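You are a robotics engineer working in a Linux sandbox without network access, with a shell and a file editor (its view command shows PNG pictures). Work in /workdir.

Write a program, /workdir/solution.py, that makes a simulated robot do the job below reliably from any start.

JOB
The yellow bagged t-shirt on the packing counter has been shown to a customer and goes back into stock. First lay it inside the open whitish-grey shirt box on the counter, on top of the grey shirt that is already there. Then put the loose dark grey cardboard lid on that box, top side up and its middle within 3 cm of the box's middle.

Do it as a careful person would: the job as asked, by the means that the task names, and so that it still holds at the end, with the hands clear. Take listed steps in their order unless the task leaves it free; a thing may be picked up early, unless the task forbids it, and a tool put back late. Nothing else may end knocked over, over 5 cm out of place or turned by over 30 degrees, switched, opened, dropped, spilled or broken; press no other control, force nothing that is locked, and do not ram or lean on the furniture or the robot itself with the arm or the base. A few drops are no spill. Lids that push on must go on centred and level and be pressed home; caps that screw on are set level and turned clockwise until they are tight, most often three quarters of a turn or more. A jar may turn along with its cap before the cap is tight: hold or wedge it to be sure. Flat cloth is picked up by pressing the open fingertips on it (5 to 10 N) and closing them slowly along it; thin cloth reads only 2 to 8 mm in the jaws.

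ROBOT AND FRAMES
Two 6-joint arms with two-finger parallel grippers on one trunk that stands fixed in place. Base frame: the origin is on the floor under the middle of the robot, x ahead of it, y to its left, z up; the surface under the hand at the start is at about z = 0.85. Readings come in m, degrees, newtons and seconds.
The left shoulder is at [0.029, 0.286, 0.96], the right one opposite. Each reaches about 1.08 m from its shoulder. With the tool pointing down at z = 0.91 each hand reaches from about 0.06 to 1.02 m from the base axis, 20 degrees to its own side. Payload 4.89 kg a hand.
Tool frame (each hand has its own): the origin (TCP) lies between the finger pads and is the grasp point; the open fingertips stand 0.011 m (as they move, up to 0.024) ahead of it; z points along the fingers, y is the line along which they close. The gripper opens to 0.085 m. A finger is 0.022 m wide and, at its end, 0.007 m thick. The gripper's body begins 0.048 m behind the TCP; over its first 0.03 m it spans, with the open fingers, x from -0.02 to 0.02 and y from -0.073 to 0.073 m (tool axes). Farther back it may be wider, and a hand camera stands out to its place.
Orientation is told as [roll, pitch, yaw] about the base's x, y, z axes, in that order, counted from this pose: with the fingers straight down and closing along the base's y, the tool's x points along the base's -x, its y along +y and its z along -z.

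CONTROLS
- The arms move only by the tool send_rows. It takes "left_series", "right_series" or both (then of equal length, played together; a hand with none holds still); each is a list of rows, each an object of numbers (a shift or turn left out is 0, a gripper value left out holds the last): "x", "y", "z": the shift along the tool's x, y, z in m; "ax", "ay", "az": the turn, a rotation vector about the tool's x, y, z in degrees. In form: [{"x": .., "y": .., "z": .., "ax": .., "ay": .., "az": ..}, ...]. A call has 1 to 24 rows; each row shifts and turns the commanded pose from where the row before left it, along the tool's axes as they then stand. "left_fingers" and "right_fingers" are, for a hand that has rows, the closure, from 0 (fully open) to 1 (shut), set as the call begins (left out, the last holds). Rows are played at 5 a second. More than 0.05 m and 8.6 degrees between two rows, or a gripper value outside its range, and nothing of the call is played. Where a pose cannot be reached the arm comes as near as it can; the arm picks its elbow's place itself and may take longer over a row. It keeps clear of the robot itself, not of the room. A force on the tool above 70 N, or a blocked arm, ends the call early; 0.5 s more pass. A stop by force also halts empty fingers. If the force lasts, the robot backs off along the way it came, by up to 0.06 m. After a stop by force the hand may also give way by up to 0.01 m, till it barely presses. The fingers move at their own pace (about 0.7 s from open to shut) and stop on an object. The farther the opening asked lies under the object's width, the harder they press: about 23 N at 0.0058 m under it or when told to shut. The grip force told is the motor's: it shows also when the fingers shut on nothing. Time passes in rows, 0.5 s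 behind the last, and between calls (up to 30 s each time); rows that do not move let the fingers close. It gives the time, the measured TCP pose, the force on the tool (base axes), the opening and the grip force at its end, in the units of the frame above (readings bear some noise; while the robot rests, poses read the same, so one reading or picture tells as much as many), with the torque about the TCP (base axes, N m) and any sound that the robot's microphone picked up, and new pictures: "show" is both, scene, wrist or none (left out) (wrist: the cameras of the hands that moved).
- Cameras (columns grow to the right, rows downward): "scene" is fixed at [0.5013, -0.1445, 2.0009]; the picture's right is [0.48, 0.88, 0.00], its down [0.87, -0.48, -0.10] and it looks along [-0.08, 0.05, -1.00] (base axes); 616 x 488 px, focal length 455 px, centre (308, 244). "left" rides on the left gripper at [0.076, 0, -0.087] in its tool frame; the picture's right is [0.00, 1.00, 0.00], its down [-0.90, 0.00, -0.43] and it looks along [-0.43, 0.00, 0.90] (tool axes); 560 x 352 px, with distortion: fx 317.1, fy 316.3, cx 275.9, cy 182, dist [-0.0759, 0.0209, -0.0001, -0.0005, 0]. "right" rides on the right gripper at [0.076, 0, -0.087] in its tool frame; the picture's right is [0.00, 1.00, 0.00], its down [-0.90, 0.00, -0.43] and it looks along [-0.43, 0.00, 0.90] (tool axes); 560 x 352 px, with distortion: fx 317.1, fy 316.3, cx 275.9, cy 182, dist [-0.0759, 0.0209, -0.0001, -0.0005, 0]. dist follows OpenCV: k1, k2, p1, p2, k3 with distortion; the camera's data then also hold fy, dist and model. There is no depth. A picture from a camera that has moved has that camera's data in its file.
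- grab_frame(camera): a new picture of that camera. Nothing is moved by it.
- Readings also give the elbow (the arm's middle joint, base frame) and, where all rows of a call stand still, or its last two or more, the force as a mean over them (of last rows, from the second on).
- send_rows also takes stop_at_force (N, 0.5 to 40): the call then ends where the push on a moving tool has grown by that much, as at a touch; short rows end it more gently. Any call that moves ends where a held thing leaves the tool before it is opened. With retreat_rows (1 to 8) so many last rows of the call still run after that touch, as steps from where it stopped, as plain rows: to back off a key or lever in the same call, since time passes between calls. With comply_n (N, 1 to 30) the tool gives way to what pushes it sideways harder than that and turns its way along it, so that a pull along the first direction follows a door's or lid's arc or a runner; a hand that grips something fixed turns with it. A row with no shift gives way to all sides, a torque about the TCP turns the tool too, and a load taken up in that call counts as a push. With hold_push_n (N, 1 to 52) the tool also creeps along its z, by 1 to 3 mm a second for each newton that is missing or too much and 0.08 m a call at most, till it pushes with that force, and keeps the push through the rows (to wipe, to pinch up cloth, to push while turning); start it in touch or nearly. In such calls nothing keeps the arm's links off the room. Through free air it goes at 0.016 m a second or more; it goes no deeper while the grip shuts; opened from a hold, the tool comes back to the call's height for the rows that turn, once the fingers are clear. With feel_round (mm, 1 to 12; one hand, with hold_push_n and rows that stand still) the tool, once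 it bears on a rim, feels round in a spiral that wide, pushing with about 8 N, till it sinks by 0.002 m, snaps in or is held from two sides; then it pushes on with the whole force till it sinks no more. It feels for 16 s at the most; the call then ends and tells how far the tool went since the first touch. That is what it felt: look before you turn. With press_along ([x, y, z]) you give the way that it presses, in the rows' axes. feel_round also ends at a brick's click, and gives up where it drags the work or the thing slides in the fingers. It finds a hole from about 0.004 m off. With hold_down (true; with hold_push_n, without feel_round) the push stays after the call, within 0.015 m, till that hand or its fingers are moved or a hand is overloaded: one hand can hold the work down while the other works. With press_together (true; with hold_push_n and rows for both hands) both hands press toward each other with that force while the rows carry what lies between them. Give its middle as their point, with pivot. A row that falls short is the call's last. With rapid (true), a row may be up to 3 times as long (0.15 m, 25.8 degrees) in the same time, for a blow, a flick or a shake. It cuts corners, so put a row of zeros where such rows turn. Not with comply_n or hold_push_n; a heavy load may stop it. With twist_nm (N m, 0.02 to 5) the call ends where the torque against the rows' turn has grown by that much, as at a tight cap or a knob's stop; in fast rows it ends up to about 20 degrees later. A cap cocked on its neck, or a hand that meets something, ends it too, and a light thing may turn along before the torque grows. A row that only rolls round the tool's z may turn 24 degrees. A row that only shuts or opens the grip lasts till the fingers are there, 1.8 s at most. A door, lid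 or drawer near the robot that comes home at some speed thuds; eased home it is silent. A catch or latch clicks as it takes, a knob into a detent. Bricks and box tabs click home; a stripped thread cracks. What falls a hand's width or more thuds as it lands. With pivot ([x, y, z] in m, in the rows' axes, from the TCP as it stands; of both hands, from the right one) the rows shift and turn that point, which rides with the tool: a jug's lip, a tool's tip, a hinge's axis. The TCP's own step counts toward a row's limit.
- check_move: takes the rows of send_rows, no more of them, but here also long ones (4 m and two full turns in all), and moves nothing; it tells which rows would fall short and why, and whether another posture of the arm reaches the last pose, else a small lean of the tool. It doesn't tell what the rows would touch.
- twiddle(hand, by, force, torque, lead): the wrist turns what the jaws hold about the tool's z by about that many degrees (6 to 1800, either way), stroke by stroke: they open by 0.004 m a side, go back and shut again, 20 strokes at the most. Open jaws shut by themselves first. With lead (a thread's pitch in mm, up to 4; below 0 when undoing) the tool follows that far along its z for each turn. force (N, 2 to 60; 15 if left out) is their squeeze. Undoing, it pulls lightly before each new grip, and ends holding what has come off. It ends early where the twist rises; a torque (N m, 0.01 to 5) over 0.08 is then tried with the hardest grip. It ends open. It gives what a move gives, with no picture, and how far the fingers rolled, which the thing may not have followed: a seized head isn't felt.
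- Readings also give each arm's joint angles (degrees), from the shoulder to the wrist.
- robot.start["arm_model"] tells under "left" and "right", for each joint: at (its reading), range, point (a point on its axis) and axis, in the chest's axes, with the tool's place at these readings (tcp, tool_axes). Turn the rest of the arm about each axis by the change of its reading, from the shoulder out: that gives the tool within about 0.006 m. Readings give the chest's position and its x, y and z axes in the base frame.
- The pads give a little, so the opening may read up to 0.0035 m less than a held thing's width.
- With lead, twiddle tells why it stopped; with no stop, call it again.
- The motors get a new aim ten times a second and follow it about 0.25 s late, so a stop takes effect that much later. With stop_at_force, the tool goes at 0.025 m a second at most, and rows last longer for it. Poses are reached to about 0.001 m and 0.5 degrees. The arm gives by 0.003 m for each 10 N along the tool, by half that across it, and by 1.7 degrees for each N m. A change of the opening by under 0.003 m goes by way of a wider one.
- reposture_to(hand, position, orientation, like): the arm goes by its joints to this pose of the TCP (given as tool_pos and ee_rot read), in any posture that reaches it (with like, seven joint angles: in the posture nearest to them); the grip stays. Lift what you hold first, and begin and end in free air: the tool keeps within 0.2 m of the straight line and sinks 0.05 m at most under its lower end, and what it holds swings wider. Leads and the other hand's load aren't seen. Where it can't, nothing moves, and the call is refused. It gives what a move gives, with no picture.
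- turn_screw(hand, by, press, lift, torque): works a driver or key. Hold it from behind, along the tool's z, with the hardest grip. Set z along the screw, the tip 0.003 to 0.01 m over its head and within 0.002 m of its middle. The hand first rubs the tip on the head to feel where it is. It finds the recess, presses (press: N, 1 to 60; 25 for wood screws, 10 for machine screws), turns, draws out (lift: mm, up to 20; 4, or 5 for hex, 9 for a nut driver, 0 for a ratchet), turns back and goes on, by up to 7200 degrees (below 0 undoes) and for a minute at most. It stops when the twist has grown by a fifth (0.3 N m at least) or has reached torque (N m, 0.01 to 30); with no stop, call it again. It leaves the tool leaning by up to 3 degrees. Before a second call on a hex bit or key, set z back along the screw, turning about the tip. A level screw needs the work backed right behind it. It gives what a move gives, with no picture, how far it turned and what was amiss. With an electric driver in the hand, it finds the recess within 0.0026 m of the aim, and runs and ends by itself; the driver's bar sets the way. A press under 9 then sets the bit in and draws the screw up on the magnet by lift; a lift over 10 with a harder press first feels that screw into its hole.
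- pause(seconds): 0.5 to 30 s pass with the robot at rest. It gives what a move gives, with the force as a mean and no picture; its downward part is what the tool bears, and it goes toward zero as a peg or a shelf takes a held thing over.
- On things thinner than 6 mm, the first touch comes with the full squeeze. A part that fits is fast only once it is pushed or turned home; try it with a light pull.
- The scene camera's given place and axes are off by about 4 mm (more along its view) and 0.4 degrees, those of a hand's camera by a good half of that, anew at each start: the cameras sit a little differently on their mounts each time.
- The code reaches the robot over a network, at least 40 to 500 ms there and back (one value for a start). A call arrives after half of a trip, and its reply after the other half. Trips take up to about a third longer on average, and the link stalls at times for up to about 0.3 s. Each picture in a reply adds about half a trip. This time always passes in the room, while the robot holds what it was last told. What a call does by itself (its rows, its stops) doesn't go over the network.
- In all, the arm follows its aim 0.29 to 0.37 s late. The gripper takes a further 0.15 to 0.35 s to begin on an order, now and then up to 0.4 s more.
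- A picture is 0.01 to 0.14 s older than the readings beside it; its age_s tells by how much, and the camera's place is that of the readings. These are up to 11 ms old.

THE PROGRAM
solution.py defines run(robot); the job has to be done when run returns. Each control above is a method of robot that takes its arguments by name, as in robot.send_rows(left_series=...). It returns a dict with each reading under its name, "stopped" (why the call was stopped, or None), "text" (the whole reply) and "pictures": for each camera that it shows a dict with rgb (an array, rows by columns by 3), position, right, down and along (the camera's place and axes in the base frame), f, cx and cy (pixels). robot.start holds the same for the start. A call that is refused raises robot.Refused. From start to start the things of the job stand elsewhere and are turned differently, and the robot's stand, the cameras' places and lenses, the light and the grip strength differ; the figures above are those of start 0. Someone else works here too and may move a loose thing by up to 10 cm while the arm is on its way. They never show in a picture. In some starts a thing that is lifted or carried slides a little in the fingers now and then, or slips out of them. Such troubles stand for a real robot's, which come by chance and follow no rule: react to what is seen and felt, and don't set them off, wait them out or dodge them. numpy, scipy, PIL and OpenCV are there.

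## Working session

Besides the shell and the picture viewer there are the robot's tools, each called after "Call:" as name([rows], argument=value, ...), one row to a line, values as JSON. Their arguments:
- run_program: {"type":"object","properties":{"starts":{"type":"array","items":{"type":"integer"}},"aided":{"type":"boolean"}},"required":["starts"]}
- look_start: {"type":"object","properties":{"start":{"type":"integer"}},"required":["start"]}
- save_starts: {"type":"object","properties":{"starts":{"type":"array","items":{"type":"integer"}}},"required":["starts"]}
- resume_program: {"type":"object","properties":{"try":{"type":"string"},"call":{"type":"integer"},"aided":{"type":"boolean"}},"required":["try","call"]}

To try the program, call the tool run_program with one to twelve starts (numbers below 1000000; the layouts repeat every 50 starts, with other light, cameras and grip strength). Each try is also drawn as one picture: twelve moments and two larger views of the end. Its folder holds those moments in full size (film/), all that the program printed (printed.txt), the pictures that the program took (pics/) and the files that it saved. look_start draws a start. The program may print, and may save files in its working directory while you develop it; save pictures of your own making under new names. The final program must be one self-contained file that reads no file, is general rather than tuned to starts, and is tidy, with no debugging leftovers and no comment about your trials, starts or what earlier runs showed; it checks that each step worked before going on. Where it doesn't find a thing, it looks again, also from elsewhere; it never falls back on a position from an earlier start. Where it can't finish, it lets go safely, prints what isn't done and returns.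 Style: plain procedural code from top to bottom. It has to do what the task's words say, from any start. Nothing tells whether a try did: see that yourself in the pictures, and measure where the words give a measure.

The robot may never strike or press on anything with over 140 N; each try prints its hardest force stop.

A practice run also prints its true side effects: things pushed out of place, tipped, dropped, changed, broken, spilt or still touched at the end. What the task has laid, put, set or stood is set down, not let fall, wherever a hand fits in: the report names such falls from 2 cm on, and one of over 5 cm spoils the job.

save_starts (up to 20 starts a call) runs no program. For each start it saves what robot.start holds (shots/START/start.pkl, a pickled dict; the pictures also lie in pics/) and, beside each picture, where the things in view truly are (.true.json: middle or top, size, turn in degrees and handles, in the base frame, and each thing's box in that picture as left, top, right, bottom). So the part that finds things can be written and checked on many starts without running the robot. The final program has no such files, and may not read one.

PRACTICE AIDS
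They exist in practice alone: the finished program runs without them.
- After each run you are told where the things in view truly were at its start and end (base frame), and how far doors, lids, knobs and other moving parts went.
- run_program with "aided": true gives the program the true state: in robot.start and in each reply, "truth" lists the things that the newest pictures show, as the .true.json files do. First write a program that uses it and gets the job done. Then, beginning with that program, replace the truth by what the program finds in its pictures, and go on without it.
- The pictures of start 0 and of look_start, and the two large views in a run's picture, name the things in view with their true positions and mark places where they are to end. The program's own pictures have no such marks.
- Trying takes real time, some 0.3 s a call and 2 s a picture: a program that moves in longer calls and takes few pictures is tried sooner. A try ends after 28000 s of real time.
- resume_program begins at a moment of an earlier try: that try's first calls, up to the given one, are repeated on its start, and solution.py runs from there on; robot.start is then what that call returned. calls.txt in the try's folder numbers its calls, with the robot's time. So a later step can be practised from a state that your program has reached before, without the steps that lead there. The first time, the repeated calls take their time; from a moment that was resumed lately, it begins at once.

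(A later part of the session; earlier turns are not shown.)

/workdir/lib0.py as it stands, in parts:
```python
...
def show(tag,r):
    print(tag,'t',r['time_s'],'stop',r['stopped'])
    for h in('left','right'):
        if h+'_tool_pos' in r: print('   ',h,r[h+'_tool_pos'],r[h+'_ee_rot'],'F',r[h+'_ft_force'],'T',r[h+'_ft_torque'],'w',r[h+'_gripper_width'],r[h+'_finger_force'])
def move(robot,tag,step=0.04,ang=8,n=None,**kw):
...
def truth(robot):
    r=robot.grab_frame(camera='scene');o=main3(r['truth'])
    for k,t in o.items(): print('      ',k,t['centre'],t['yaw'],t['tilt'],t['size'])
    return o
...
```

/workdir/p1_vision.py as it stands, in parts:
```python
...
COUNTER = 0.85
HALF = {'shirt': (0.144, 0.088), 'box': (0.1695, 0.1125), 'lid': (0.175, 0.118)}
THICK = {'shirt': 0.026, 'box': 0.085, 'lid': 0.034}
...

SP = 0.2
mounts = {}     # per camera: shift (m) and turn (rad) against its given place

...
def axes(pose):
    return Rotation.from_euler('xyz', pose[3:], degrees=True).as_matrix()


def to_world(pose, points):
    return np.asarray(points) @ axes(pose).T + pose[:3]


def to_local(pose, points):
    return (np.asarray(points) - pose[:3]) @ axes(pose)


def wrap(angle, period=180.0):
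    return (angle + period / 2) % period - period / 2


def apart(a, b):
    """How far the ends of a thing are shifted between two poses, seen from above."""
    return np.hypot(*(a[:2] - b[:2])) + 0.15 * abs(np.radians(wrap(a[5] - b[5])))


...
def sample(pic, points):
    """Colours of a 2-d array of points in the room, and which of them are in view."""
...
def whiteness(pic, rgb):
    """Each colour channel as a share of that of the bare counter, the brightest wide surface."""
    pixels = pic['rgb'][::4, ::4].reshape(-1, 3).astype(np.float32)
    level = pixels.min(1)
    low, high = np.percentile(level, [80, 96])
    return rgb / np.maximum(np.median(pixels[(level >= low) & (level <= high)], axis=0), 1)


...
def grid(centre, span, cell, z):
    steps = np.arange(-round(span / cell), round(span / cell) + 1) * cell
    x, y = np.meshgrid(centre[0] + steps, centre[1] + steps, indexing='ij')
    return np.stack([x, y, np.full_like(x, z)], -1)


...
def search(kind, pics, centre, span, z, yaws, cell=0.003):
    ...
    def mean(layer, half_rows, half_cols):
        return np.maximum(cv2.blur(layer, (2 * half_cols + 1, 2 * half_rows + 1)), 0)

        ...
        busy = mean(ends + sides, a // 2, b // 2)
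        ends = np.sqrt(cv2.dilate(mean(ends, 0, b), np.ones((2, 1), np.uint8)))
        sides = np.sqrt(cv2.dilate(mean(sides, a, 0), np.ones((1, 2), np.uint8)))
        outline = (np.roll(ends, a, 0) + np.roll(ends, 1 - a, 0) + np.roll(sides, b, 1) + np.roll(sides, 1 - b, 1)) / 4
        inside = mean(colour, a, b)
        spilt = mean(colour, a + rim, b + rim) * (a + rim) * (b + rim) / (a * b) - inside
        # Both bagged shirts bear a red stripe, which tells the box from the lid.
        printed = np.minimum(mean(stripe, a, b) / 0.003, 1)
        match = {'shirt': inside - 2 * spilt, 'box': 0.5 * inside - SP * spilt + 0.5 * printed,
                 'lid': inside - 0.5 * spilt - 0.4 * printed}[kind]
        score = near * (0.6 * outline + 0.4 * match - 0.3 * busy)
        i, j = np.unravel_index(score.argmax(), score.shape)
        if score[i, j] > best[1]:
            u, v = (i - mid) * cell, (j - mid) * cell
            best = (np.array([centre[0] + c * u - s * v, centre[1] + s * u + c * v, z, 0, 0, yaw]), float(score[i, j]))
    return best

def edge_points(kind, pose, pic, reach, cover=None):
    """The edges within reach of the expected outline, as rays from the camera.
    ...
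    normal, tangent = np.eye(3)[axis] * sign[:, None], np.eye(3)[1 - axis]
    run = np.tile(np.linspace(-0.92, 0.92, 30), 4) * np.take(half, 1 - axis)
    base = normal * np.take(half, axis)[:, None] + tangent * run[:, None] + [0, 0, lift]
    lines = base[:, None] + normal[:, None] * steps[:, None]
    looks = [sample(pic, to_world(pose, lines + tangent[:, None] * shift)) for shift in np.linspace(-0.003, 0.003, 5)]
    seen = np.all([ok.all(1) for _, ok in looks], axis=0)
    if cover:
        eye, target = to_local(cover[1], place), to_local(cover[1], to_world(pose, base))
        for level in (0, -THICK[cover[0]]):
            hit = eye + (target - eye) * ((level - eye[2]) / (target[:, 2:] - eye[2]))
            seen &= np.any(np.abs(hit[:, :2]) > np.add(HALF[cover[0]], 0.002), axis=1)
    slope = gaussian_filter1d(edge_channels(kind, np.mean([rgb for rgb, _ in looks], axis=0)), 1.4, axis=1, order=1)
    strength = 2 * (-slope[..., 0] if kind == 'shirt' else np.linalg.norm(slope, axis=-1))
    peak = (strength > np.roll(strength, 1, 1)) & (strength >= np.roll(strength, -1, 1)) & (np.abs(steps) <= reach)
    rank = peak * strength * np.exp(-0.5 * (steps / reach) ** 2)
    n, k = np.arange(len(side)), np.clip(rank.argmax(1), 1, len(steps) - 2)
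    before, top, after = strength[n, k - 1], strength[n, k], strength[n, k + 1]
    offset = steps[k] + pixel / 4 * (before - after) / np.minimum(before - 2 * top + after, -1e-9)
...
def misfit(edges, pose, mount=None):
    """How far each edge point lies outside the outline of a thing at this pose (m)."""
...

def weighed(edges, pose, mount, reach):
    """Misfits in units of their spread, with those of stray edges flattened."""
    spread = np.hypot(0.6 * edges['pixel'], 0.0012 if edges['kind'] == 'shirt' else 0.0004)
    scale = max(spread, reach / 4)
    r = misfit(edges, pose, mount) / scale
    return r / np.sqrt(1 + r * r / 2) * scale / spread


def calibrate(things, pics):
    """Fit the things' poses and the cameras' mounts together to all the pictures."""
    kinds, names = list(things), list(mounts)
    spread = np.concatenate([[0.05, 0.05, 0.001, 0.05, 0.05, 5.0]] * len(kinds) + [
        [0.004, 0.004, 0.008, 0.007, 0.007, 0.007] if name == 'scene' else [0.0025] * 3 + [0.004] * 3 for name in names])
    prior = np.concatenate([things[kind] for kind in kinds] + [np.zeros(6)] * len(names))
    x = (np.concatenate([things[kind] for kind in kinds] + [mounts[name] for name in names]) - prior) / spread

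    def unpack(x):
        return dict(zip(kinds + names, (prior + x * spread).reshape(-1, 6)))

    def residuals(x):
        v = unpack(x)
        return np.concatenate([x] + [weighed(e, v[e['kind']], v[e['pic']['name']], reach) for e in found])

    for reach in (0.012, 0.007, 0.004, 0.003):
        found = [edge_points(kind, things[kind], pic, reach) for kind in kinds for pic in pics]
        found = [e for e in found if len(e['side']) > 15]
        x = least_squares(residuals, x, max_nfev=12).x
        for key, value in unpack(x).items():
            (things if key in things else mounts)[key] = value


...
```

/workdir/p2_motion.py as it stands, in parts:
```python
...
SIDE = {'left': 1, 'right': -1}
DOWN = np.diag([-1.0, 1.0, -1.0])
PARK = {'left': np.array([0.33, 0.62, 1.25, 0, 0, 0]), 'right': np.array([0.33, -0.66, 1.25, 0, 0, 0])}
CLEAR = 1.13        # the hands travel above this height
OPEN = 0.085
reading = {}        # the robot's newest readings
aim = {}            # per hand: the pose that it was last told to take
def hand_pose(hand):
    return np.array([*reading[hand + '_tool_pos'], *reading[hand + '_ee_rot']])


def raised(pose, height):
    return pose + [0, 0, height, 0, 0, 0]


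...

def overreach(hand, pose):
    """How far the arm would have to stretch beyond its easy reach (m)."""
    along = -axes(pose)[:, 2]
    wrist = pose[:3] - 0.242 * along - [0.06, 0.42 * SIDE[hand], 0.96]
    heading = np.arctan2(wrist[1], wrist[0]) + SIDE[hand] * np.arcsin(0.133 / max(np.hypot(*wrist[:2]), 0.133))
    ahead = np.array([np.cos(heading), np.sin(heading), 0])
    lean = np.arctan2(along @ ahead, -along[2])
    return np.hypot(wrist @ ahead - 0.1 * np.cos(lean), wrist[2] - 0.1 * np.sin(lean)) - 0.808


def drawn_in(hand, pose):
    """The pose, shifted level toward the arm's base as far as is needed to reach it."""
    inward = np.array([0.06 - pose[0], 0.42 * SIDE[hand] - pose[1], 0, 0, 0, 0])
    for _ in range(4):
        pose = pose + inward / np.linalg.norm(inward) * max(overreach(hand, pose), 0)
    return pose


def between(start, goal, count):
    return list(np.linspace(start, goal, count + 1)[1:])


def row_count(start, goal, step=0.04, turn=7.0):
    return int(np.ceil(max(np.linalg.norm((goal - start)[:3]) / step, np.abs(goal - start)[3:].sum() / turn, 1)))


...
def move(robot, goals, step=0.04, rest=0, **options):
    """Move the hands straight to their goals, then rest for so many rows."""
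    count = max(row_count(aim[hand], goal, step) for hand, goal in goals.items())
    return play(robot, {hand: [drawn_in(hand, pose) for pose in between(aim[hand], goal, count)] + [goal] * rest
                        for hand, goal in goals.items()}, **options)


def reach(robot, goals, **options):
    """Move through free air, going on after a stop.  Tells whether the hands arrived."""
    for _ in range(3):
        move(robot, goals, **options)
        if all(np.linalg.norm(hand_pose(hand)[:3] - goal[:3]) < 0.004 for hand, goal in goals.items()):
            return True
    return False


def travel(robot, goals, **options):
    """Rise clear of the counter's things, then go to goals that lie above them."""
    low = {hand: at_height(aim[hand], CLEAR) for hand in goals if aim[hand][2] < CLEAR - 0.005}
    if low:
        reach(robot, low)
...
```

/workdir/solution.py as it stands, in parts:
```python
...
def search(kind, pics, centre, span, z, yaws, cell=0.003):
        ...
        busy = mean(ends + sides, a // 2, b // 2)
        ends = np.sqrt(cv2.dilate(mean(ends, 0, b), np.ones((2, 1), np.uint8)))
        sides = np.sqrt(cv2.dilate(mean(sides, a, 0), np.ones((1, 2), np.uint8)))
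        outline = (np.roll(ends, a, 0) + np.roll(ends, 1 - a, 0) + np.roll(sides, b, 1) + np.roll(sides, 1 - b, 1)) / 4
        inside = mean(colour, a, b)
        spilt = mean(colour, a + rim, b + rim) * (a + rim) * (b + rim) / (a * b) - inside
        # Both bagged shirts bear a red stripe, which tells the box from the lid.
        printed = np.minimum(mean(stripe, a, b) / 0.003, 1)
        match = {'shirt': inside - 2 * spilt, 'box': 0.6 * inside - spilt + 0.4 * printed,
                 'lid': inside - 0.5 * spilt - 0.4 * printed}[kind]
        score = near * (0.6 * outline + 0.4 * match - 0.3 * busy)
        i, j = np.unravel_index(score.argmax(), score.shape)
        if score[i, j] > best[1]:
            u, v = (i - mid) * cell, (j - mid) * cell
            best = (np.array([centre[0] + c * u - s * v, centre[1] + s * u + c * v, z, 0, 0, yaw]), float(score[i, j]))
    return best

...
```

```bash
cd /workdir && python3 - <<'EOF'
s=open('p1_vision.py').read()
s=s.replace("SP = 0.2\n","").replace("0.5 * inside - SP * spilt + 0.5 * printed","0.6 * inside - spilt + 0.4 * printed")
s=s.replace('''def wrap(angle''','''def compose(frame, local):
    turn = Rotation.from_matrix(axes(frame) @ axes(local))
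    return np.array([*to_world(frame, local[:3]), *turn.as_euler('xyz', degrees=True)])


def relative(frame, pose):
    turn = Rotation.from_matrix(axes(frame).T @ axes(pose))
    return np.array([*to_local(frame, pose[:3]), *turn.as_euler('xyz', degrees=True)])


def level(x, y, z, yaw):
    return np.array([x, y, z, 0.0, 0.0, yaw])


def raised(pose, height):
    return pose + [0, 0, height, 0, 0, 0]


def at_height(pose, z):
    return raised(pose, z - pose[2])


def distance_to(kind, pose, points):
    """How far points lie outside a thing, seen from above (below 0: inside)."""
    beyond = np.abs(to_local(pose, points)[..., :2]) - HALF[kind]
    return np.linalg.norm(np.maximum(beyond, 0), axis=-1) + np.minimum(beyond.max(-1), 0)


def wrap(angle''')
s=s.replace("level = pixels.min(1)\n    low, high = np.percentile(level, [80, 96])","light = pixels.min(1)\n    low, high = np.percentile(light, [80, 96])").replace("(level >= low) & (level <= high)","(light >= low) & (light <= high)")
s=s.replace("for level in (0, -THICK[cover[0]]):","for z in (0, -THICK[cover[0]]):").replace("((level - eye[2]) / (target","((z - eye[2]) / (target")
s=s[:s.index("def calibrate(")]+'''def fit(things, spreads, pics, cameras=(), cover=None):
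    """Fit the things' poses, and the mounts of the cameras named, to the edges in the pictures.

    Gives the poses and, for each side of each thing, the most edge points that agree in a picture.
    """
    keys = [*things, *cameras]
    prior = np.array([*things.values()] + [np.zeros(6) for _ in cameras])
    spread = np.array([spreads[key] for key in keys])

    def unpack(x):
        return {**mounts, **dict(zip(keys, prior + x.reshape(-1, 6) * spread))}

    def residuals(x):
        now = unpack(x)
        return np.concatenate([x] + [weighed(e, now[e['kind']], now[e['pic']['name']], reach) for e in found])

    x, now = np.zeros(prior.size), things
    for reach in (0.012, 0.007, 0.004, 0.003):
        found = [edge_points(kind, now[kind], pic, reach, cover) for kind in things for pic in pics]
        x = least_squares(residuals, x, max_nfev=12).x
        now = unpack(x)
        mounts.update({name: now[name] for name in cameras})
    agree = {kind: np.zeros(4, int) for kind in things}
    for e in found:
        close = np.abs(misfit(e, now[e['kind']])) < tolerance(e) * 2
        agree[e['kind']] = np.maximum(agree[e['kind']], np.bincount(e['side'][close], minlength=4))
    return {kind: now[kind] for kind in things}, agree
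'''
s=s.replace('''def weighed(edges, pose, mount, reach):
    """Misfits in units of their spread, with those of stray edges flattened."""
    spread = np.hypot(0.6 * edges['pixel'], 0.0012 if edges['kind'] == 'shirt' else 0.0004)
''','''def tolerance(edges):
    return np.hypot(0.6 * edges['pixel'], 0.0012 if edges['kind'] == 'shirt' else 0.0004)


def weighed(edges, pose, mount, reach):
    """Misfits in units of their tolerance, with those of stray edges flattened."""
    spread = tolerance(edges)
''')
open('p1_vision.py','w').write(s)
s=open('p2_motion.py').read()
a=s.index("def raised(");b=s.index("def overreach(")
s=s[:a]+s[b:]
s=s[:s.index("def reach(")]+'''def reach(robot, goals, **options):
    """Move through free air, going on after a stop.  Tells whether the hands arrived."""
    return any(not move(robot, goals, **options) for _ in range(3))


def travel(robot, goals, **options):
    """Rise clear of the counter's things, then go to goals that lie above them."""
    for height in (0.98, CLEAR):
        low = {hand: drawn_in(hand, at_height(aim[hand], height)) for hand in SIDE if aim[hand][2] < height - 0.005}
        if low:
            reach(robot, low)
    return reach(robot, goals, **options)
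'''
open('p2_motion.py','w').write(s)
EOF
cat > p3_look.py <<'EOF'


# ---------------------------------------------------------------- looking

# How far a first guess of a pose, or a camera's given place, may be off.
RESTING = {'shirt': [0.05, 0.05, 0.01, 3, 3, 5], 'box': [0.05, 0.05, 0.0005, 0.05, 0.05, 5],
           'lid': [0.05, 0.05, 0.01, 3, 3, 5], 'scene': [0.004, 0.004, 0.008, 0.007, 0.007, 0.007],
           'left': [0.0025] * 3 + [0.004] * 3, 'right': [0.0025] * 3 + [0.004] * 3}
TRACKED = {'shirt': [0.004, 0.004, 0.001, 0.3, 2, 1], 'box': [0.004, 0.004, 0.0005, 0.05, 0.05, 1],
           'lid': [0.004, 0.004, 0.001, 0.3, 2, 1]}


def picture(robot, name):
    pic = dict(robot.grab_frame(camera=name)['pictures'][name], name=name)
    if name in SIDE:
        pic['opening'] = reading[name + '_gripper_width']
    return pic


def look_down(robot, hand, point, yaw):
    """A picture from above a point, or as nearly so as the arm reaches."""
    goal = np.array([0, 0, 0, 0, 17.0, yaw])
    goal[:3] = point[:3] + [0, 0, 0.40] - axes(goal) @ DOWN @ [0.076, 0, -0.087]
    while overreach(hand, goal) > -0.01 and goal[0] > 0.3:
        goal[:3] -= [0.01, 0, 0.003]
    travel(robot, {**PARK, hand: goal}, rest=2, opening=OPEN)
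    return picture(robot, hand)


def views_of(robot, pose):
    """Two pictures of a thing from above, turned against each other so that their errors cancel."""
    if abs(pose[1]) < 0.15:
        return [look_down(robot, hand, pose, 90 * side) for hand, side in SIDE.items()]
    hand = 'left' if pose[1] > 0 else 'right'
    return [look_down(robot, hand, pose, yaw * SIDE[hand]) for yaw in (-90, 90)]


def survey(robot, kinds):
    """Find things on the counter.  Gives their poses and the pictures, or None and the pictures."""
    cameras = [name for name in mounts if not mounts[name].any()]
    for thorough in (False, True, True):
        mounts.update({name: np.zeros(6) for name in cameras})
        travel(robot, PARK, rest=2, opening=OPEN)
        pics = [picture(robot, 'scene')]
        if thorough:
            pics += [look_down(robot, hand, np.array([0.55, y * side, 0.95]), 90 * side)
                     for hand, side in SIDE.items() for y in (0.4, 0.12)]
        things = {kind: search(kind, pics, (0.6, 0), 0.6, USUAL_TOP[kind], np.arange(-90, 90, 3.0), 0.004)[0]
                  for kind in kinds}
        for kind, pose in things.items():
            views = views_of(robot, pose)
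            heights = np.arange(COUNTER + THICK[kind], 0.94 if kind == 'box' else 0.975, 0.01)
            things[kind] = max((search(kind, views, pose, 0.06, z, pose[5] + np.arange(-6, 7, 1.5)) for z in heights),
                               key=lambda found: found[1])[0]
            pics += views
        things, agree = fit(things, RESTING, pics, cameras)
        if all(np.sort(counts)[1] >= 15 for counts in agree.values()):
            return things, pics
    return None, pics


def track(kind, pose, pics, cover=None):
    """A thing's pose in pictures taken while the hands are at it, or None if it isn't near the pose expected."""
    things, agree = fit({kind: pose}, TRACKED, pics, cover=cover)
    return things[kind]
EOF
sed -i "s/^mounts = {} /USUAL_TOP = {'shirt': 0.885, 'box': 0.935, 'lid': 0.93}\n\nmounts = {} /" p1_vision.py
cat > p4_task.py <<'EOF'


# ---------------------------------------------------------------- making room for the grip

LEAN = 11.0         # of each hand, away from the thing
JAWS = 0.06         # the opening while a thing is clamped
TIP = 0.0187        # the fingertips stand this far ahead of the TCP at that opening
SQUEEZE = 13.0      # N
LIFTED = 0.965      # a carried thing's underside is at this height


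def clamp_pose(hand, pose, half):
    """The hand's pose with its inner fingertip on a thing and its outer pad half away from the thing's middle."""
    side = SIDE[hand]
    local = np.array([0, 0, 0, -side * LEAN, 0, 0])
    local[:3] = [0, side * half, -JAWS * np.sin(np.radians(LEAN))] - to_world(local, [0, side * JAWS / 2, -TIP])
    return compose(pose, local)


def clamp_poses(kind, pose, gap):
    return {hand: clamp_pose(hand, pose, HALF[kind][1] + gap) for hand in SIDE}


def strain(kind, pose):
    """Above 0 if the arms cannot hold a thing lifted at this pose: too far, or one in the way of the other."""
    hands = clamp_poses(kind, at_height(pose, LIFTED + THICK[kind]), 0.008)
    crossing = [-side * (pose[5] - np.degrees(np.arctan2(pose[1] - 0.42 * side, pose[0] - 0.06))) - 80
                for side in SIDE.values()]
    return max(*(overreach(hand, hands[hand]) for hand in SIDE), max(crossing) / 500)


def both_ways(pose):
    """The level poses of a thing that differ only in which hand takes which side."""
    yaw = wrap(pose[5])
    return [level(*pose[:3], turn) for turn in (yaw, yaw - 180 * np.sign(yaw)) if abs(turn) < 125]


def patch(along, across):
    """Points a centimetre apart on a level rectangle."""
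    x, y = np.meshgrid(*(np.linspace(low, high, round((high - low) / 0.01) + 1) for low, high in (along, across)))
    return np.stack([x.ravel(), y.ravel(), np.zeros(x.size)], -1)


def beside(kind, along, out):
    """Points next to the middle of both long sides of a thing."""
    zone = patch((-along, along), (HALF[kind][1], HALF[kind][1] + out))
    return np.concatenate([zone, -zone])


def finger_room(kind, pose, box):
    """The gap that is left between the outer fingers and the box when a thing is clamped."""
    under_rim = box[2] - pose[2] + 0.0114
    thickness = np.interp(under_rim, [0, 0.01, 0.02, 0.03, 0.042, 0.07], [0.007, 0.0155, 0.018, 0.0205, 0.025, 0.05])
    if under_rim < 0:
        return np.inf
    return distance_to('box', box, to_world(pose, beside(kind, 0.025, thickness))).min()


def clutter_map(kind, pose, pics):
    """A function that tells which points of the counter are taken by other things, and the counter's front edge."""
    points = grid((0.6, 0), 0.8, 0.005, COUNTER)
    bare = np.zeros(points.shape[:2], bool)
    for pic in pics:
        rgb, seen = sample(pic, points)
        share = whiteness(pic, rgb)
        bare |= cv2.erode((seen & (share.min(-1) > 0.68) & (np.ptp(share, axis=-1) < 0.12)).astype(np.uint8),
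                          np.ones((3, 3), np.uint8)) > 0
    edge = points[np.argmax(cv2.blur(bare.mean(1), (1, 5))[:, 0] > 0.15), 0, 0]
    taken = ~bare & (points[..., 0] > edge + 0.02) & (distance_to(kind, pose, points) > 0.018)
    taken = cv2.morphologyEx(taken.astype(np.uint8), cv2.MORPH_OPEN, np.ones((2, 2), np.uint8))

    def is_taken(where):
        index = np.clip(np.round((where - points[0, 0])[:, :2] / 0.005).astype(int), 0, len(points) - 1)
        return taken[index[:, 0], index[:, 1]]

    return is_taken, edge


def plan_grip(kind, things, pics):
    """Where to clamp a thing: where it lies, or else the best place to slide it to.  None if there is none."""
    start, box = things[kind], things['box']
    is_taken, edge = clutter_map(kind, start, pics)
    length, width = HALF[kind]
    body, tips, hands = patch((-length, length), (-width, width)), beside(kind, 0.02, 0.02), beside(kind, 0.06, 0.07)
    low = start[2] < COUNTER + 0.05
    shifts = sorted(patch((-0.25, 0.25), (-0.2, 0.2)), key=np.linalg.norm)
    best, least = None, np.inf
    for shift in shifts:
        way = np.linalg.norm(shift)
        slid = way > 0.001
        if way + 0.05 * slid >= least:
            break
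        for pose in both_ways(start + [*shift, 0, 0, 0]):
            room = finger_room(kind, pose, box)
            if room < 0.002 + 0.008 * slid or strain(kind, pose) > -0.008 * slid or (slid and pose[0] < edge + 0.07):
                continue
            cost = way + 0.05 * slid + low * (2 * is_taken(to_world(pose, tips)).mean()
                                              + 0.3 * is_taken(to_world(pose, hands)).mean())
            if slid:
                swept = to_world(pose, body) - np.linspace(0, 1, 6)[:-1, None, None] * shift
                if distance_to('box', box, swept).min() < min(0.01, distance_to('box', box, swept[0] - shift).min()):
                    continue
                cost += 0.02 * max(is_taken(points).sum() for points in swept)
            if cost < least:
                best, least = pose, cost
    return best


def all_pictures(robot, hands=SIDE):
    return [picture(robot, name) for name in ('scene', *hands)]


def slide(robot, kind, start, goal):
    """Slide a thing over the counter under the shut fingertips of one hand."""
    hand = 'left' if start[1] > 0 else 'right'
    touch = level(*start[:2], start[2] + 0.024, wrap(start[5]))
    if not travel(robot, {**PARK, hand: drawn_in(hand, at_height(touch, CLEAR))}, opening=0):
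        return
    reach(robot, {hand: raised(touch, 0.1)})
    stopped = move(robot, {hand: raised(touch, -0.008)}, stop_at_force=5)
    if not stopped or abs(hand_pose(hand)[2] - touch[2]) > 0.008:
        return
    if track(kind, start, all_pictures(robot, [hand])) is None:
        return
    play(robot, {hand: [aim[hand]] * 4}, hold_push_n=8)
    move(robot, {hand: aim[hand] + [*(goal - start)[:2], 0, 0, 0, 0]}, step=0.008, hold_push_n=8)
    aim[hand] = hand_pose(hand)


# ---------------------------------------------------------------- clamping and carrying

def pads():
    return [to_world(hand_pose(hand), [0, side * JAWS / 2, -TIP]) for hand, side in SIDE.items()]


def clamp_frame():
    """The level pose midway between the two outer pads."""
    left, right = pads()
    return level(*(left + right) / 2, np.degrees(np.arctan2(right[0] - left[0], left[1] - right[1])))


def forces():
    """How hard the pads press on the thing, and how hard the hands are pushed up."""
    left, right = (np.array(reading[hand + '_ft_force']) for hand in SIDE)
    return (left - right) @ axes(clamp_frame())[:, 1] / 2, left[2] + right[2]


def spread_hands(robot, by):
    across = np.array([*axes(clamp_frame())[:, 1], 0, 0, 0])
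    reach(robot, {hand: aim[hand] + side * by * across for hand, side in SIDE.items()}, step=0.002, rest=1)


def squeeze(robot, kind):
    """Bring the pads to their full pressure.  Tells whether the thing is between them."""
    for _ in range(12):
        missing = SQUEEZE - forces()[0]
        error = np.linalg.norm(np.subtract(*pads())) / 2 - HALF[kind][1]
        if abs(missing) < 2.5 or error < -0.007:
            return abs(error) < 0.007
        spread_hands(robot, -np.clip(missing / 3500, -0.003, 0.003))
    return False


def clamp(robot, kind, pose, box):
    """Clamp a thing between the hands.  Gives its pose in the frame of the pads, or None."""
    gap = np.clip(finger_room(kind, pose, box) - 0.002, 0.003, 0.008)
    above = {hand: drawn_in(hand, at_height(goal, CLEAR)) for hand, goal in clamp_poses(kind, pose, 0.03).items()}
    if not (travel(robot, above, opening=JAWS) and reach(robot, clamp_poses(kind, raised(pose, 0.1), gap))):
        return None
    stopped = move(robot, clamp_poses(kind, raised(pose, -0.007), gap), stop_at_force=5)
    top = clamp_frame()[2] + 0.0114
    if not stopped or abs(top - pose[2]) > 0.007:
        return None
    pose = at_height(pose, top + 0.001)
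    reach(robot, clamp_poses(kind, raised(pose, 0.002), gap), rest=2)
    if track(kind, pose, all_pictures(robot)) is None:
        return None
    if not squeeze(robot, kind):
        spread_hands(robot, 0.006)
        return None
    return relative(clamp_frame(), pose) * [1, 0, 1, 0, 0, 1]


def carry(robot, kind, grip, goals):
    """Take the clamped thing through these poses.  Tells whether it got there, still held."""
    for _ in range(4):
        path = [compose(clamp_frame(), grip)]
        holds = {hand: relative(path[0], aim[hand]) for hand in SIDE}
        for goal in goals:
            path += between(path[-1], goal, row_count(path[-1], goal, 0.02, 4.0))
        stopped = play(robot, {hand: [compose(pose, hold) for pose in path[1:]] for hand, hold in holds.items()})
        if not squeeze(robot, kind):
            return False
        if not stopped:
            return True
        goals = goals[-1:]
    return False


def lower(robot, kind, grip, goal):
    """Lower the clamped thing in short steps until it is at the goal or borne.  Gives the height of its top."""
    z = compose(clamp_frame(), grip)[2]
    while z > goal[2] and forces()[1] < 5:
        z = max(z - 0.003, goal[2])
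        if not carry(robot, kind, grip, [at_height(goal, z)]):
            break
    return compose(clamp_frame(), grip)[2]


def let_go(robot, gap):
    spread_hands(robot, max(forces()[0], 0) / 3000 + gap)
    reach(robot, {hand: raised(aim[hand], 0.05) for hand in SIDE}, step=0.008)


# ---------------------------------------------------------------- the job

GOAL_TOP = {'shirt': 0.913, 'lid': 0.938}


def look_at_box(robot, kind, grip, box):
    """Hold the thing aside so that a corner of the box shows.  Gives the grip and the box's pose, or None."""
    here = compose(clamp_frame(), grip)
    box = min(both_ways(box), key=lambda pose: max(strain(kind, pose), -0.02) + abs(pose[5] - here[5]) / 9000)
    aside = min((compose(box, level(-0.1, across, 0.09, 0)) for across in (-0.07, 0.07)),
                key=lambda pose: max(strain(kind, pose), -0.03) + np.linalg.norm((pose - here)[:2]) / 50)
    # The thing is turned near the robot, away from what stands tall at the back of the counter.
    up = at_height(here, max(here[2], LIFTED + THICK[kind]))
    goals = [up, aside]
    if apart(here, aside) > 0.15:
        goals[1:1] = [level(min(pose[0], 0.52), pose[1], aside[2] - 0.015, pose[5]) for pose in (here, aside)]
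    if not all(carry(robot, kind, grip, [goal]) for goal in goals):
        return None
    play(robot, {hand: [aim[hand]] * 2 for hand in SIDE})
    pics = all_pictures(robot)
    held = track(kind, compose(clamp_frame(), grip), pics)
    box = track('box', box, pics, cover=(kind, compose(clamp_frame(), grip)))
    if held is None or box is None:
        return None
    return grip, box


def put(robot, kind, things, pics):
    """Take a thing one step toward its place at the box.  Tells whether it was set down there."""
    pose = plan_grip(kind, things, pics)
    if pose is None:
        return False
    if apart(pose, things[kind]) > 0.001:
        slide(robot, kind, things[kind], pose)
        return False
    grip = clamp(robot, kind, pose, things['box'])
    if grip is None:
        return False
    seen = look_at_box(robot, kind, grip, things['box'])
    if seen is None:
        return False
    grip, box = seen
    things['box'] = box
    goal = level(*box[:2], GOAL_TOP[kind], box[5])
    carry(robot, kind, grip, [at_height(goal, LIFTED + THICK[kind])])
    carry(robot, kind, grip, [at_height(goal, box[2] + THICK[kind] + 0.008)])
    z = lower(robot, kind, grip, raised(goal, -0.003 * (kind == 'lid')))
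    let_go(robot, 0.0015 if kind == 'shirt' else 0.005)
    return z < goal[2] + 0.006


def in_place(kind, things):
    off = relative(things['box'], things[kind])
    return (np.hypot(*off[:2]) < 0.03 and things[kind][2] < GOAL_TOP[kind] + 0.005
            and np.abs(off[3:5]).max() < 4)


def run(robot):
    reading.update(robot.start)
    aim.update({hand: hand_pose(hand) for hand in SIDE})
    mounts.update({name: np.zeros(6) for name in ('scene', *SIDE)})
    things, pics = survey(robot, ['shirt', 'box', 'lid'])
    for _ in range(5):
        if things is None or in_place('shirt', things):
            break
        put(robot, 'shirt', things, pics)
        things, pics = survey(robot, ['shirt', 'box', 'lid'])
    if things is None or not in_place('shirt', things):
        print('shirt not in')
        return
    put(robot, 'lid', things, pics)
    found, pics = survey(robot, ['lid'])
    travel(robot, PARK)
EOF
cat > dbg.py <<'EOF'


# ================= DEBUG LAYER (dev only)
import pickle, time
CHEAT = True
LOG = []; DBG = {'T': {}, 'robot': None}
def main3(T):
    o={}
    for t in T:
        n=t['name']
        if 'centre' not in t: continue
        if n=='bagged t-shirt' and t['size'][0]<0.19 and max(t['size'])<0.295: o['shirt']=t
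        elif n.endswith('box lid') and 'shirt' in n: o['lid']=t
        elif n.endswith('shirt box'): o['box']=t
    return o
def tp(k,t): return np.array([*t['centre'][:2],t['centre'][2]+THICK[k]/2,0,0,wrap(t['yaw']-90)])
def say(*a):
    with open('log.txt','a') as f: print(f"{reading.get('time_s',0):6.1f}",*a,file=f)
def r3(p): return None if p is None else ' '.join([f'{v:.4f}' for v in p[:3]]+[f'{v:.1f}' for v in p[3:]])
def err(k,p):
    if p is None or k not in DBG['T']: return 'None' if p is None else r3(p)
    t=DBG['T'][k];d=to_local(t,p[:3])*1000
    return f'{k}[{d[0]:.1f} {d[1]:.1f} {d[2]:.1f} | {p[3]:.1f} {p[4]:.1f} {wrap(p[5]-t[5]):.1f} tilt{DBG["tilt"][k]}]'
def picture(robot,name):
    r=robot.grab_frame(camera=name)
    pic=dict(r['pictures'][name],name=name)
    if name in SIDE: pic['opening']=reading[name+'_gripper_width']
    if 'truth' in r:
        o=main3(r['truth']);DBG['T'].update({k:tp(k,t) for k,t in o.items()})
        DBG.setdefault('tilt',{}).update({k:t['tilt'] for k,t in o.items()})
        pic['T']=dict(DBG['T']);pic['truth']=r['truth']
    return pic
def pack(pics): return [dict(p,rgb=cv2.imencode('.png',p['rgb'])[1]) for p in pics]
_play,_survey,_track,_search,_fit=play,survey,track,search,fit
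def play(robot,paths,**kw):
    r=_play(robot,paths,**kw)
    if r: say('STOP',r[:60],{h:r3(hand_pose(h)) for h in paths},[l[:150] for l in reading['text'].split('\n') if 'reach' in l])
    return r
def search(kind,pics,centre,span,z,yaws,*a):
    p,s=_search(kind,pics,centre,span,z,yaws,*a)
    if CHEAT and span>0.3 and kind in DBG['T'] and apart(p,DBG['T'][kind])>0.04:
        say('CHEAT global',err(kind,p));p=DBG['T'][kind].copy()
    return p,s
def fit(things,spreads,pics,*a,**kw):
    if CHEAT and spreads is RESTING:
        for k in things:
            if k in DBG['T'] and apart(things[k],DBG['T'][k])>0.009: say('CHEAT local',err(k,things[k]));things[k]=DBG['T'][k].copy()
    r=_fit(things,spreads,pics,*a,**kw)
    say('  fit',*[err(k,p)+str(r[1][k]) for k,p in r[0].items()])
    return r
def survey(robot,kinds):
    m=dict(mounts);things,pics=_survey(robot,kinds)
    LOG.append({'what':'survey','kinds':kinds,'pics':pack(pics),'things':things and dict(things),'mounts0':m,'mounts':dict(mounts)})
    return things,pics
def track(kind,pose,pics,cover=None):
    say('track',err(kind,pose))
    r=_track(kind,pose,pics,cover)
    LOG.append({'what':'track','kind':kind,'pose':pose,'pics':pack(pics),'cover':cover,'mounts':dict(mounts),'got':r})
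    if CHEAT and kind in DBG['T']:
        if apart(pose,DBG['T'][kind])>0.012: say('CHEAT moved');return None
        return pose
    return r
def _wrap(name):
    f=globals()[name]
    def g(*a,**kw):
        r=f(*a,**kw)
        s=r3(r) if isinstance(r,np.ndarray) else (r if isinstance(r,(bool,float,np.floating,np.bool_)) or r is None else '')
        say(name,'->',s,'F %.1f %.1f'%forces(),'half %.4f'%(np.linalg.norm(np.subtract(*pads()))/2))
        return r
    globals()[name]=g
for n in ('plan_grip','slide','clamp','lower','let_go','put','look_at_box'): _wrap(n)
_run=run
def run(robot):
    open('log.txt','w')
    try: _run(robot)
    finally: pickle.dump(LOG,open('log.pkl','wb'))
EOF
cat > mk.sh <<'EOF'
#!/bin/sh
cat p1_vision.py p2_motion.py p3_look.py p4_task.py > clean.py
if [ "$1" = clean ]; then cp clean.py solution.py; else cat clean.py dbg.py > solution.py; fi
python3 -m pyflakes clean.py 2>/dev/null; python3 -c "import solution"
EOF
chmod +x mk.sh; ./mk.sh
cat > tplan.py <<'EOF'
from clean import *
import clean,truth,time
def tp(k,t): return np.array([*t['centre'][:2],t['centre'][2]+THICK[k]/2,0,0,wrap(t['yaw']-90)])
for s in range(40):
    T=truth.things(s);o=truth.main3(T);th={k:tp(k,o[k]) for k in HALF}
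    dx,dy=th['lid'][0]-.53,th['lid'][1]+.32
    def cm(kind,pose,pics):
        def is_taken(p): return ((p[:,1]>.495+dy)&(p[:,0]>.347+dx))|(p[:,0]>.81+dx)
        return is_taken,.347+dx
    clean.clutter_map=cm
    t=time.time();out=[]
    for k in('shirt','lid'):
        p=plan_grip(k,th,[])
        out.append(f"{k} "+('NONE' if p is None else f"{(p-th[k])[0]:.2f} {(p-th[k])[1]:.2f} yaw {p[5]:.0f}")+f" room {finger_room(k,th[k],th['box']):.3f} str {strain(k,th[k]):.3f}"
          +f" box {min(strain(k,b) for b in both_ways(th['box'])):.3f} |")
    print(s,np.round(th['shirt'][:2],2),np.round(th['box'][[0,1,5]],2),*out,f'{time.time()-t:.1f}')
EOF
python3 tplan.py
```

```text
0 [0.45 0.29] [ 4.4e-01 -2.0e-02  8.8e+01] shirt 0.00 0.00 yaw -1 room 0.002 str -0.156 box -0.076 | lid 0.00 0.00 yaw 0 room 0.037 str -0.068 box -0.076 | 0.0
1 [0.46 0.32] [  0.6    0.03 -13.  ] shirt 0.00 0.00 yaw 5 room 0.003 str -0.124 box -0.206 | lid 0.00 0.00 yaw 0 room 0.103 str -0.105 box -0.206 | 0.0
2 [0.43 0.36] [0.54 0.05 4.  ] shirt NONE room 0.154 str 0.045 box -0.241 | lid 0.00 0.00 yaw 0 room 0.071 str -0.141 box -0.241 | 5.9
3 [0.54 0.28] [ 6.6e-01  1.0e-02 -1.5e+01] shirt -0.06 0.00 yaw 0 room -0.015 str -0.109 box -0.160 | lid 0.00 0.00 yaw 0 room 0.135 str -0.039 box -0.160 | 0.3
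4 [0.58 0.26] [  0.65  -0.02 -10.  ] shirt 0.00 0.00 yaw 0 room 0.014 str -0.098 box -0.164 | lid 0.00 0.00 yaw 0 room 0.107 str -0.039 box -0.168 | 0.0
5 [0.6  0.23] [0.61 0.   0.  ] shirt 0.00 0.04 yaw -4 room -0.023 str -0.109 box -0.224 | lid 0.00 0.00 yaw 0 room 0.071 str -0.105 box -0.232 | 0.1
6 [0.58 0.28] [ 0.67 -0.03  3.  ] shirt 0.00 0.00 yaw 21 room 0.058 str -0.052 box -0.168 | lid 0.00 0.00 yaw 0 room 0.038 str -0.075 box -0.179 | 0.0
7 [0.61 0.31] [ 0.47 -0.05  0.  ] shirt 0.00 0.00 yaw -85 room 0.211 str -0.013 box -0.244 | lid 0.00 0.00 yaw 0 room 0.019 str -0.105 box -0.244 | 0.0
8 [0.62 0.18] [ 0.68 -0.08  0.  ] shirt 0.00 0.00 yaw -20 room 0.015 str -0.148 box -0.130 | lid 0.00 0.00 yaw 0 room 0.036 str -0.008 box -0.141 | 0.0
9 [0.54 0.4 ] [ 0.62  0.06 -7.  ] shirt 0.00 0.00 yaw -14 room 0.077 str -0.030 box -0.200 | lid 0.00 0.00 yaw 0 room 0.081 str -0.109 box -0.211 | 0.0
10 [0.65 0.3 ] [  0.52  -0.02 -11.  ] shirt -0.16 -0.03 yaw -95 room 0.186 str 0.135 box -0.225 | lid 0.00 0.00 yaw 0 room 0.042 str -0.105 box -0.225 | 2.5
11 [0.58 0.36] [ 0.61  0.06 17.  ] shirt 0.00 0.00 yaw -15 room 0.049 str -0.039 box -0.167 | lid 0.00 0.00 yaw 0 room 0.107 str -0.075 box -0.169 | 0.0
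12 [0.6  0.27] [ 0.63 -0.04  0.  ] shirt -0.02 -0.02 yaw 51 room 0.092 str 0.015 box -0.191 | lid 0.00 0.00 yaw 0 room 0.031 str -0.075 box -0.201 | 0.1
13 [0.57 0.31] [ 0.6  -0.01  6.  ] shirt 0.00 0.00 yaw 0 room 0.070 str -0.073 box -0.221 | lid 0.00 0.00 yaw 0 room 0.101 str -0.039 box -0.221 | 0.0
14 [0.57 0.36] [ 0.56  0.07 -8.  ] shirt 0.00 0.00 yaw -11 room 0.044 str -0.039 box -0.215 | lid 0.00 0.00 yaw 0 room 0.130 str -0.075 box -0.215 | 0.0
15 [0.66 0.31] [ 0.67 -0.06 12.  ] shirt 0.00 0.00 yaw 3 room 0.117 str -0.010 box -0.167 | lid 0.00 0.00 yaw 0 room 0.040 str -0.008 box -0.175 | 0.0
16 [0.68 0.37] [ 0.57  0.04 23.  ] shirt -0.06 -0.02 yaw 1 room 0.021 str 0.040 box -0.198 | lid 0.00 0.00 yaw 0 room 0.043 str -0.109 box -0.198 | 0.1
17 [0.61 0.32] [0.57 0.   0.  ] shirt 0.00 0.00 yaw -36 room 0.080 str -0.063 box -0.239 | lid 0.00 0.00 yaw 0 room 0.071 str -0.075 box -0.239 | 0.0
18 [0.55 0.28] [  0.59  -0.02 -10.  ] shirt 0.00 0.00 yaw 20 room 0.042 str -0.077 box -0.210 | lid 0.00 0.00 yaw 0 room 0.094 str -0.039 box -0.214 | 0.0
19 [0.63 0.31] [0.66 0.02 7.  ] shirt 0.00 0.00 yaw 18 room 0.035 str -0.003 box -0.168 | lid 0.00 0.00 yaw 0 room 0.077 str -0.075 box -0.173 | 0.0
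20 [0.57 0.31] [0.52 0.   0.  ] shirt 0.00 0.00 yaw -35 room 0.069 str -0.094 box -0.245 | lid 0.00 0.00 yaw 0 room 0.071 str -0.105 box -0.245 | 0.0
21 [0.73 0.28] [ 0.61 -0.05  7.  ] shirt -0.04 -0.04 yaw 15 room 0.056 str 0.042 box -0.214 | lid 0.00 0.00 yaw 0 room 0.019 str -0.043 box -0.214 | 0.1
22 [0.58 0.41] [0.62 0.08 2.  ] shirt -0.01 -0.02 yaw 3 room 0.081 str 0.011 box -0.179 | lid 0.00 0.00 yaw 0 room 0.094 str -0.109 box -0.189 | 0.0
23 [0.56 0.28] [ 0.65  0.02 13.  ] shirt 0.00 0.00 yaw 0 room 0.024 str -0.096 box -0.163 | lid 0.00 0.00 yaw 0 room 0.121 str -0.008 box -0.166 | 0.0
24 [0.56 0.34] [ 0.58  0.02 -8.  ] shirt 0.00 0.00 yaw 1 room 0.065 str -0.051 box -0.219 | lid 0.00 0.00 yaw 0 room 0.083 str -0.075 box -0.219 | 0.0
25 [0.6  0.22] [ 0.67 -0.02 -1.  ] shirt 0.00 0.03 yaw -9 room -0.012 str -0.121 box -0.169 | lid 0.00 0.00 yaw 0 room 0.103 str -0.008 box -0.177 | 0.0
26 [0.64 0.27] [ 0.58 -0.04  0.  ] shirt -0.10 -0.02 yaw 62 room 0.113 str 0.069 box -0.230 | lid 0.00 0.00 yaw 0 room 0.032 str -0.105 box -0.232 | 0.8
27 [0.52 0.42] [ 0.5   0.12 16.  ] shirt 0.00 0.00 yaw 0 room 0.038 str -0.011 box -0.214 | lid 0.00 0.00 yaw 0 room 0.129 str -0.141 box -0.221 | 0.1
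28 [0.67 0.37] [ 0.57 -0.05 -1.  ] shirt -0.03 -0.04 yaw -1 room 0.168 str 0.034 box -0.232 | lid 0.00 0.00 yaw 0 room 0.019 str -0.043 box -0.234 | 0.1
29 [0.58 0.32] [ 0.51 -0.05 -2.  ] shirt 0.00 0.00 yaw -2 room 0.119 str -0.057 box -0.243 | lid 0.00 0.00 yaw 0 room 0.072 str -0.068 box -0.243 | 0.1
30 [0.64 0.35] [ 0.64  0.04 -6.  ] shirt 0.00 0.00 yaw -10 room 0.047 str -0.015 box -0.190 | lid 0.00 0.00 yaw 0 room 0.069 str -0.109 box -0.202 | 0.0
31 [0.55 0.24] [ 0.65 -0.04  4.  ] shirt 0.00 0.00 yaw 21 room 0.032 str -0.103 box -0.180 | lid 0.00 0.00 yaw 0 room 0.074 str -0.039 box -0.192 | 0.0
32 [0.65 0.19] [ 0.62 -0.12  0.  ] shirt 0.00 0.00 yaw 1 room 0.058 str -0.097 box -0.160 | lid 0.00 0.00 yaw 0 room 0.002 str -0.039 box -0.173 | 0.0
33 [0.66 0.33] [0.68 0.01 1.  ] shirt 0.00 0.00 yaw -10 room 0.068 str -0.012 box -0.159 | lid 0.00 0.00 yaw 0 room 0.075 str -0.075 box -0.167 | 0.0
34 [0.56 0.24] [ 0.59 -0.06  7.  ] shirt 0.00 0.00 yaw -14 room 0.048 str -0.139 box -0.215 | lid 0.00 0.00 yaw 0 room 0.066 str -0.008 box -0.215 | 0.0
35 [0.68 0.28] [0.72 0.   0.  ] shirt 0.00 0.00 yaw -31 room 0.032 str -0.050 box -0.131 | lid 0.00 0.00 yaw 0 room 0.071 str -0.043 box -0.138 | 0.0
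36 [0.42 0.33] [ 0.62  0.01 -6.  ] shirt 0.00 0.00 yaw -86 room 0.175 str -0.015 box -0.214 | lid 0.00 0.00 yaw 0 room 0.091 str -0.105 box -0.219 | 0.0
37 [0.67 0.24] [  0.67  -0.06 -10.  ] shirt 0.00 0.00 yaw 7 room 0.049 str -0.036 box -0.131 | lid 0.00 0.00 yaw 0 room 0.060 str -0.008 box -0.136 | 0.0
38 [0.56 0.37] [  0.56   0.06 -21.  ] shirt 0.00 0.00 yaw 4 room 0.049 str -0.021 box -0.190 | lid 0.00 0.00 yaw 0 room 0.113 str -0.105 box -0.190 | 0.1
39 [0.67 0.36] [ 5.3e-01  1.0e-02 -6.7e+01] shirt -0.03 -0.04 yaw 2 room 0.084 str 0.036 box -0.108 | lid 0.00 0.00 yaw 0 room 0.020 str -0.075 box -0.108 | 0.1
```

```bash
cd /workdir && python3 - <<'EOF'
s=open('p4_task.py').read()
s=s.replace("if room < 0.002 + 0.008 * slid or","if room < 0.005 + 0.008 * slid or")
s=s.replace("level(-0.1, across, 0.09, 0)","level(-0.125, across, 0.09, 0)")
open('p4_task.py','w').write(s)
EOF
./mk.sh
```

```text
(no output)
```

Call:
run_program(starts=[4], aided=true)

```text
start 4: the program ran to its end; ended at 354 s after 154 calls; force stops 0; side effects: bagged tee was dropped, not set down; box white lid was dropped, not set down; bagged t-shirt was let fall 20 cm into its place; dark-lidded Brindleshaw shirt box lid was let fall 8 cm into its place; picture: runs/011_start4/film.png
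truly, at the start (base frame, m): bagged t-shirt middle [0.576, 0.265, 0.863], turned 90.0 degrees; dark-lidded Brindleshaw shirt box top [0.653, -0.019, 0.853], turned -100.0 degrees; dark-lidded Brindleshaw shirt box lid middle [0.58, -0.37, 0.908], turned 90.0 degrees; dark-lidded Brindleshaw shirt box middle [0.653, -0.019, 0.892], turned -100.0 degrees; bagged t-shirt middle [0.653, -0.019, 0.867], turned -100.0 degrees; ink pad middle [0.803, -0.27, 0.858], turned -90.0 degrees; cash box key middle [0.756, -0.509, 0.886], turned to 0.0 degrees (shut 0.0, open 90.0); cash box lid middle [0.841, -0.51, 0.913], turned to -0.0 degrees (shut 0.0, open 105.0); cash box middle [0.84, -0.51, 0.88], turned 90.0 degrees; water bottle middle [0.9, 0.15, 0.956], turned -90.0 degrees; tumbler middle [0.9, 0.27, 0.896], turned -90.0 degrees
truly, at the end (base frame, m): bagged t-shirt middle [0.649, -0.016, 0.893], turned 81.0 degrees; dark-lidded Brindleshaw shirt box lid middle [0.497, -0.094, 0.927], turned 82.0 degrees; dark-lidded Brindleshaw shirt box middle [0.653, -0.019, 0.892], turned -100.0 degrees
truly, parts that move: cash box key turns from 0 (shut) to 90 (open) degrees: 0 at the start, 0 to 0 on the way, 0 at the end; cash box lid turns from 0 (shut) to 105 (open) degrees: -0 at the start, -0 to -0 on the way, -0 at the end; top packing counter drawer slides from 0 (shut) to 488 (open) mm: 0 at the start, 0 to 0 on the way, 0 at the end
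```

```bash
cd /workdir && cut -c1-260 runs/011_start4/log.txt
```

```text
  44.9   fit shirt[0.3 0.6 -0.4 | 2.2 -0.4 0.6 tilt0][30 30 30 30] box[-1.6 -0.1 0.4 | 0.0 -0.0 0.2 tilt0][29 30 30 30] lid[-2.4 0.9 3.8 | 1.1 -0.9 0.2 tilt0][28 28 29 28]
  44.9 plan_grip -> 0.5763 0.2656 0.8756 0.0 0.0 0.6 F 0.1 1.2 half 0.5309
  68.0 STOP stopped in row 3 (right hand): the force on the tool changed {'left': '0.5791 0.3346 0.9019 -11.0 0.1 0.4', 'right': '0.5771 0.1959 0.9010 10.9 0.0 0.6'} []
  68.0 clamp -> None F -0.1 2.0 half 0.0953
  68.0 put -> False F -0.1 2.0 half 0.0953
 116.0   fit shirt[-0.3 0.7 2.1 | 0.7 -0.1 0.1 tilt0][30 30 30 30] box[-1.8 -0.1 0.4 | 0.0 -0.0 0.2 tilt0][29 30 29 30] lid[-2.4 0.7 3.8 | 1.2 -1.0 0.2 tilt0][28 28 29 28]
 116.0 plan_grip -> 0.5627 0.2727 0.8781 0.0 0.0 0.1 F -0.5 0.4 half 0.5340
 135.3 STOP stopped in row 3 (left hand): the force on the tool changed  {'left': '0.5185 0.2210 0.9004 0.0 0.0 -0.2'} []
 135.3 track shirt[-1.3 0.7 2.1 | 0.7 -0.1 0.1 tilt0]
 135.3   fit shirt[-1.3 -0.7 2.1 | 0.7 -0.8 0.3 tilt0][28 28  9  9]
 139.8 slide -> None F -1.5 9.2 half 0.5370
 139.8 put -> False F -1.5 9.2 half 0.5370
 185.0   fit shirt[0.9 0.4 -0.5 | 2.4 -0.3 0.1 tilt0][30 30 30 30] box[-1.6 -0.1 0.3 | 0.0 -0.0 0.2 tilt0][29 30 30 30] lid[-2.4 1.2 4.0 | 1.0 -0.9 0.1 tilt0][27 28 29 28]
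 185.0 plan_grip -> 0.5629 0.2714 0.8755 0.0 0.0 0.1 F -0.4 0.5 half 0.5343
 202.8 STOP stopped in row 3 (left hand): the force on the tool changed  {'left': '0.5635 0.3429 0.8884 -11.0 0.2 0.3', 'right': '0.5675 0.1989 0.8902 11.1 0.0 -0.3'} []
 204.2 track shirt[-0.1 0.4 1.6 | 0.0 0.0 0.1 tilt0]
 204.2   fit shirt[-0.5 1.1 1.6 | 0.0 0.4 0.2 tilt0][10 29 15 16]
 210.4 clamp -> 0.0013 -0.0000 0.0098 0.0 0.0 0.1 F 10.8 -0.2 half 0.0865
 221.9 track shirt[0.1 -0.2 1.1 | 0.0 0.0 -0.2 tilt1]
 221.9   fit shirt[-2.3 1.0 1.0 | -0.0 -0.5 -0.2 tilt1][13 29 12 13]
 221.9 track box[-1.6 -0.1 0.3 | 0.0 0.0 0.2 tilt0]
 221.9   fit box[-1.7 0.6 0.3 | 0.0 -0.0 -0.3 tilt0][28 10  8 17]
 221.9 look_at_box ->  F 12.5 -1.6 half 0.0860
 244.7 lower -> 0.9129699386440857 F 12.2 -1.1 half 0.0858
 248.4 let_go -> None F 3.0 -1.4 half 0.0876
 248.4 put -> True F 3.0 -1.4 half 0.0876
 292.6   fit shirt[-2.0 -0.7 3.8 | 1.6 -1.2 0.6 tilt0][30 30 30 30] box[-1.5 0.1 0.3 | 0.0 -0.0 0.2 tilt0][28 30 30 30] lid[-2.4 1.0 3.6 | 1.1 -0.9 0.2 tilt0][27 28 29 28]
 292.6 plan_grip -> 0.5776 -0.3690 0.9286 0.0 0.0 0.2 F 0.8 0.4 half 0.5307
 311.8 STOP stopped in row 3 (right hand): the force on the tool changed {'left': '0.5762 -0.2685 0.9391 -10.9 0.0 0.3', 'right': '0.5779 -0.4662 0.9372 11.0 0.2 0.1'} []
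 313.1 track lid[-2.4 1.0 1.5 | 0.0 0.0 0.2 tilt0]
 313.1   fit lid[-1.9 4.0 2.2 | 0.0 -3.7 0.1 tilt0][23 30 13 11]
 321.3 clamp -> 0.0000 0.0000 0.0115 0.0 0.0 -0.2 F 11.6 0.7 half 0.1155
 329.3 STOP stopped in row 1 (right hand): the held thing left the tool; {'left': '0.5318 0.0240 1.0364 -10.3 -0.1 -9.4', 'right': '0.5017 -0.1554 1.0344 10.4 -0.2 -9.4'} []
 332.0 look_at_box -> None F 0.5 0.9 half 0.1106
 332.0 put -> False F 0.5 0.9 half 0.1106
 348.6 CHEAT local lid[21.0 -0.6 -30.0 | 0.0 0.0 -5.5 tilt17]
 348.6   fit lid[-5.3 -3.0 4.0 | 13.6 -9.4 -2.3 tilt17][24 28 27 23]
```

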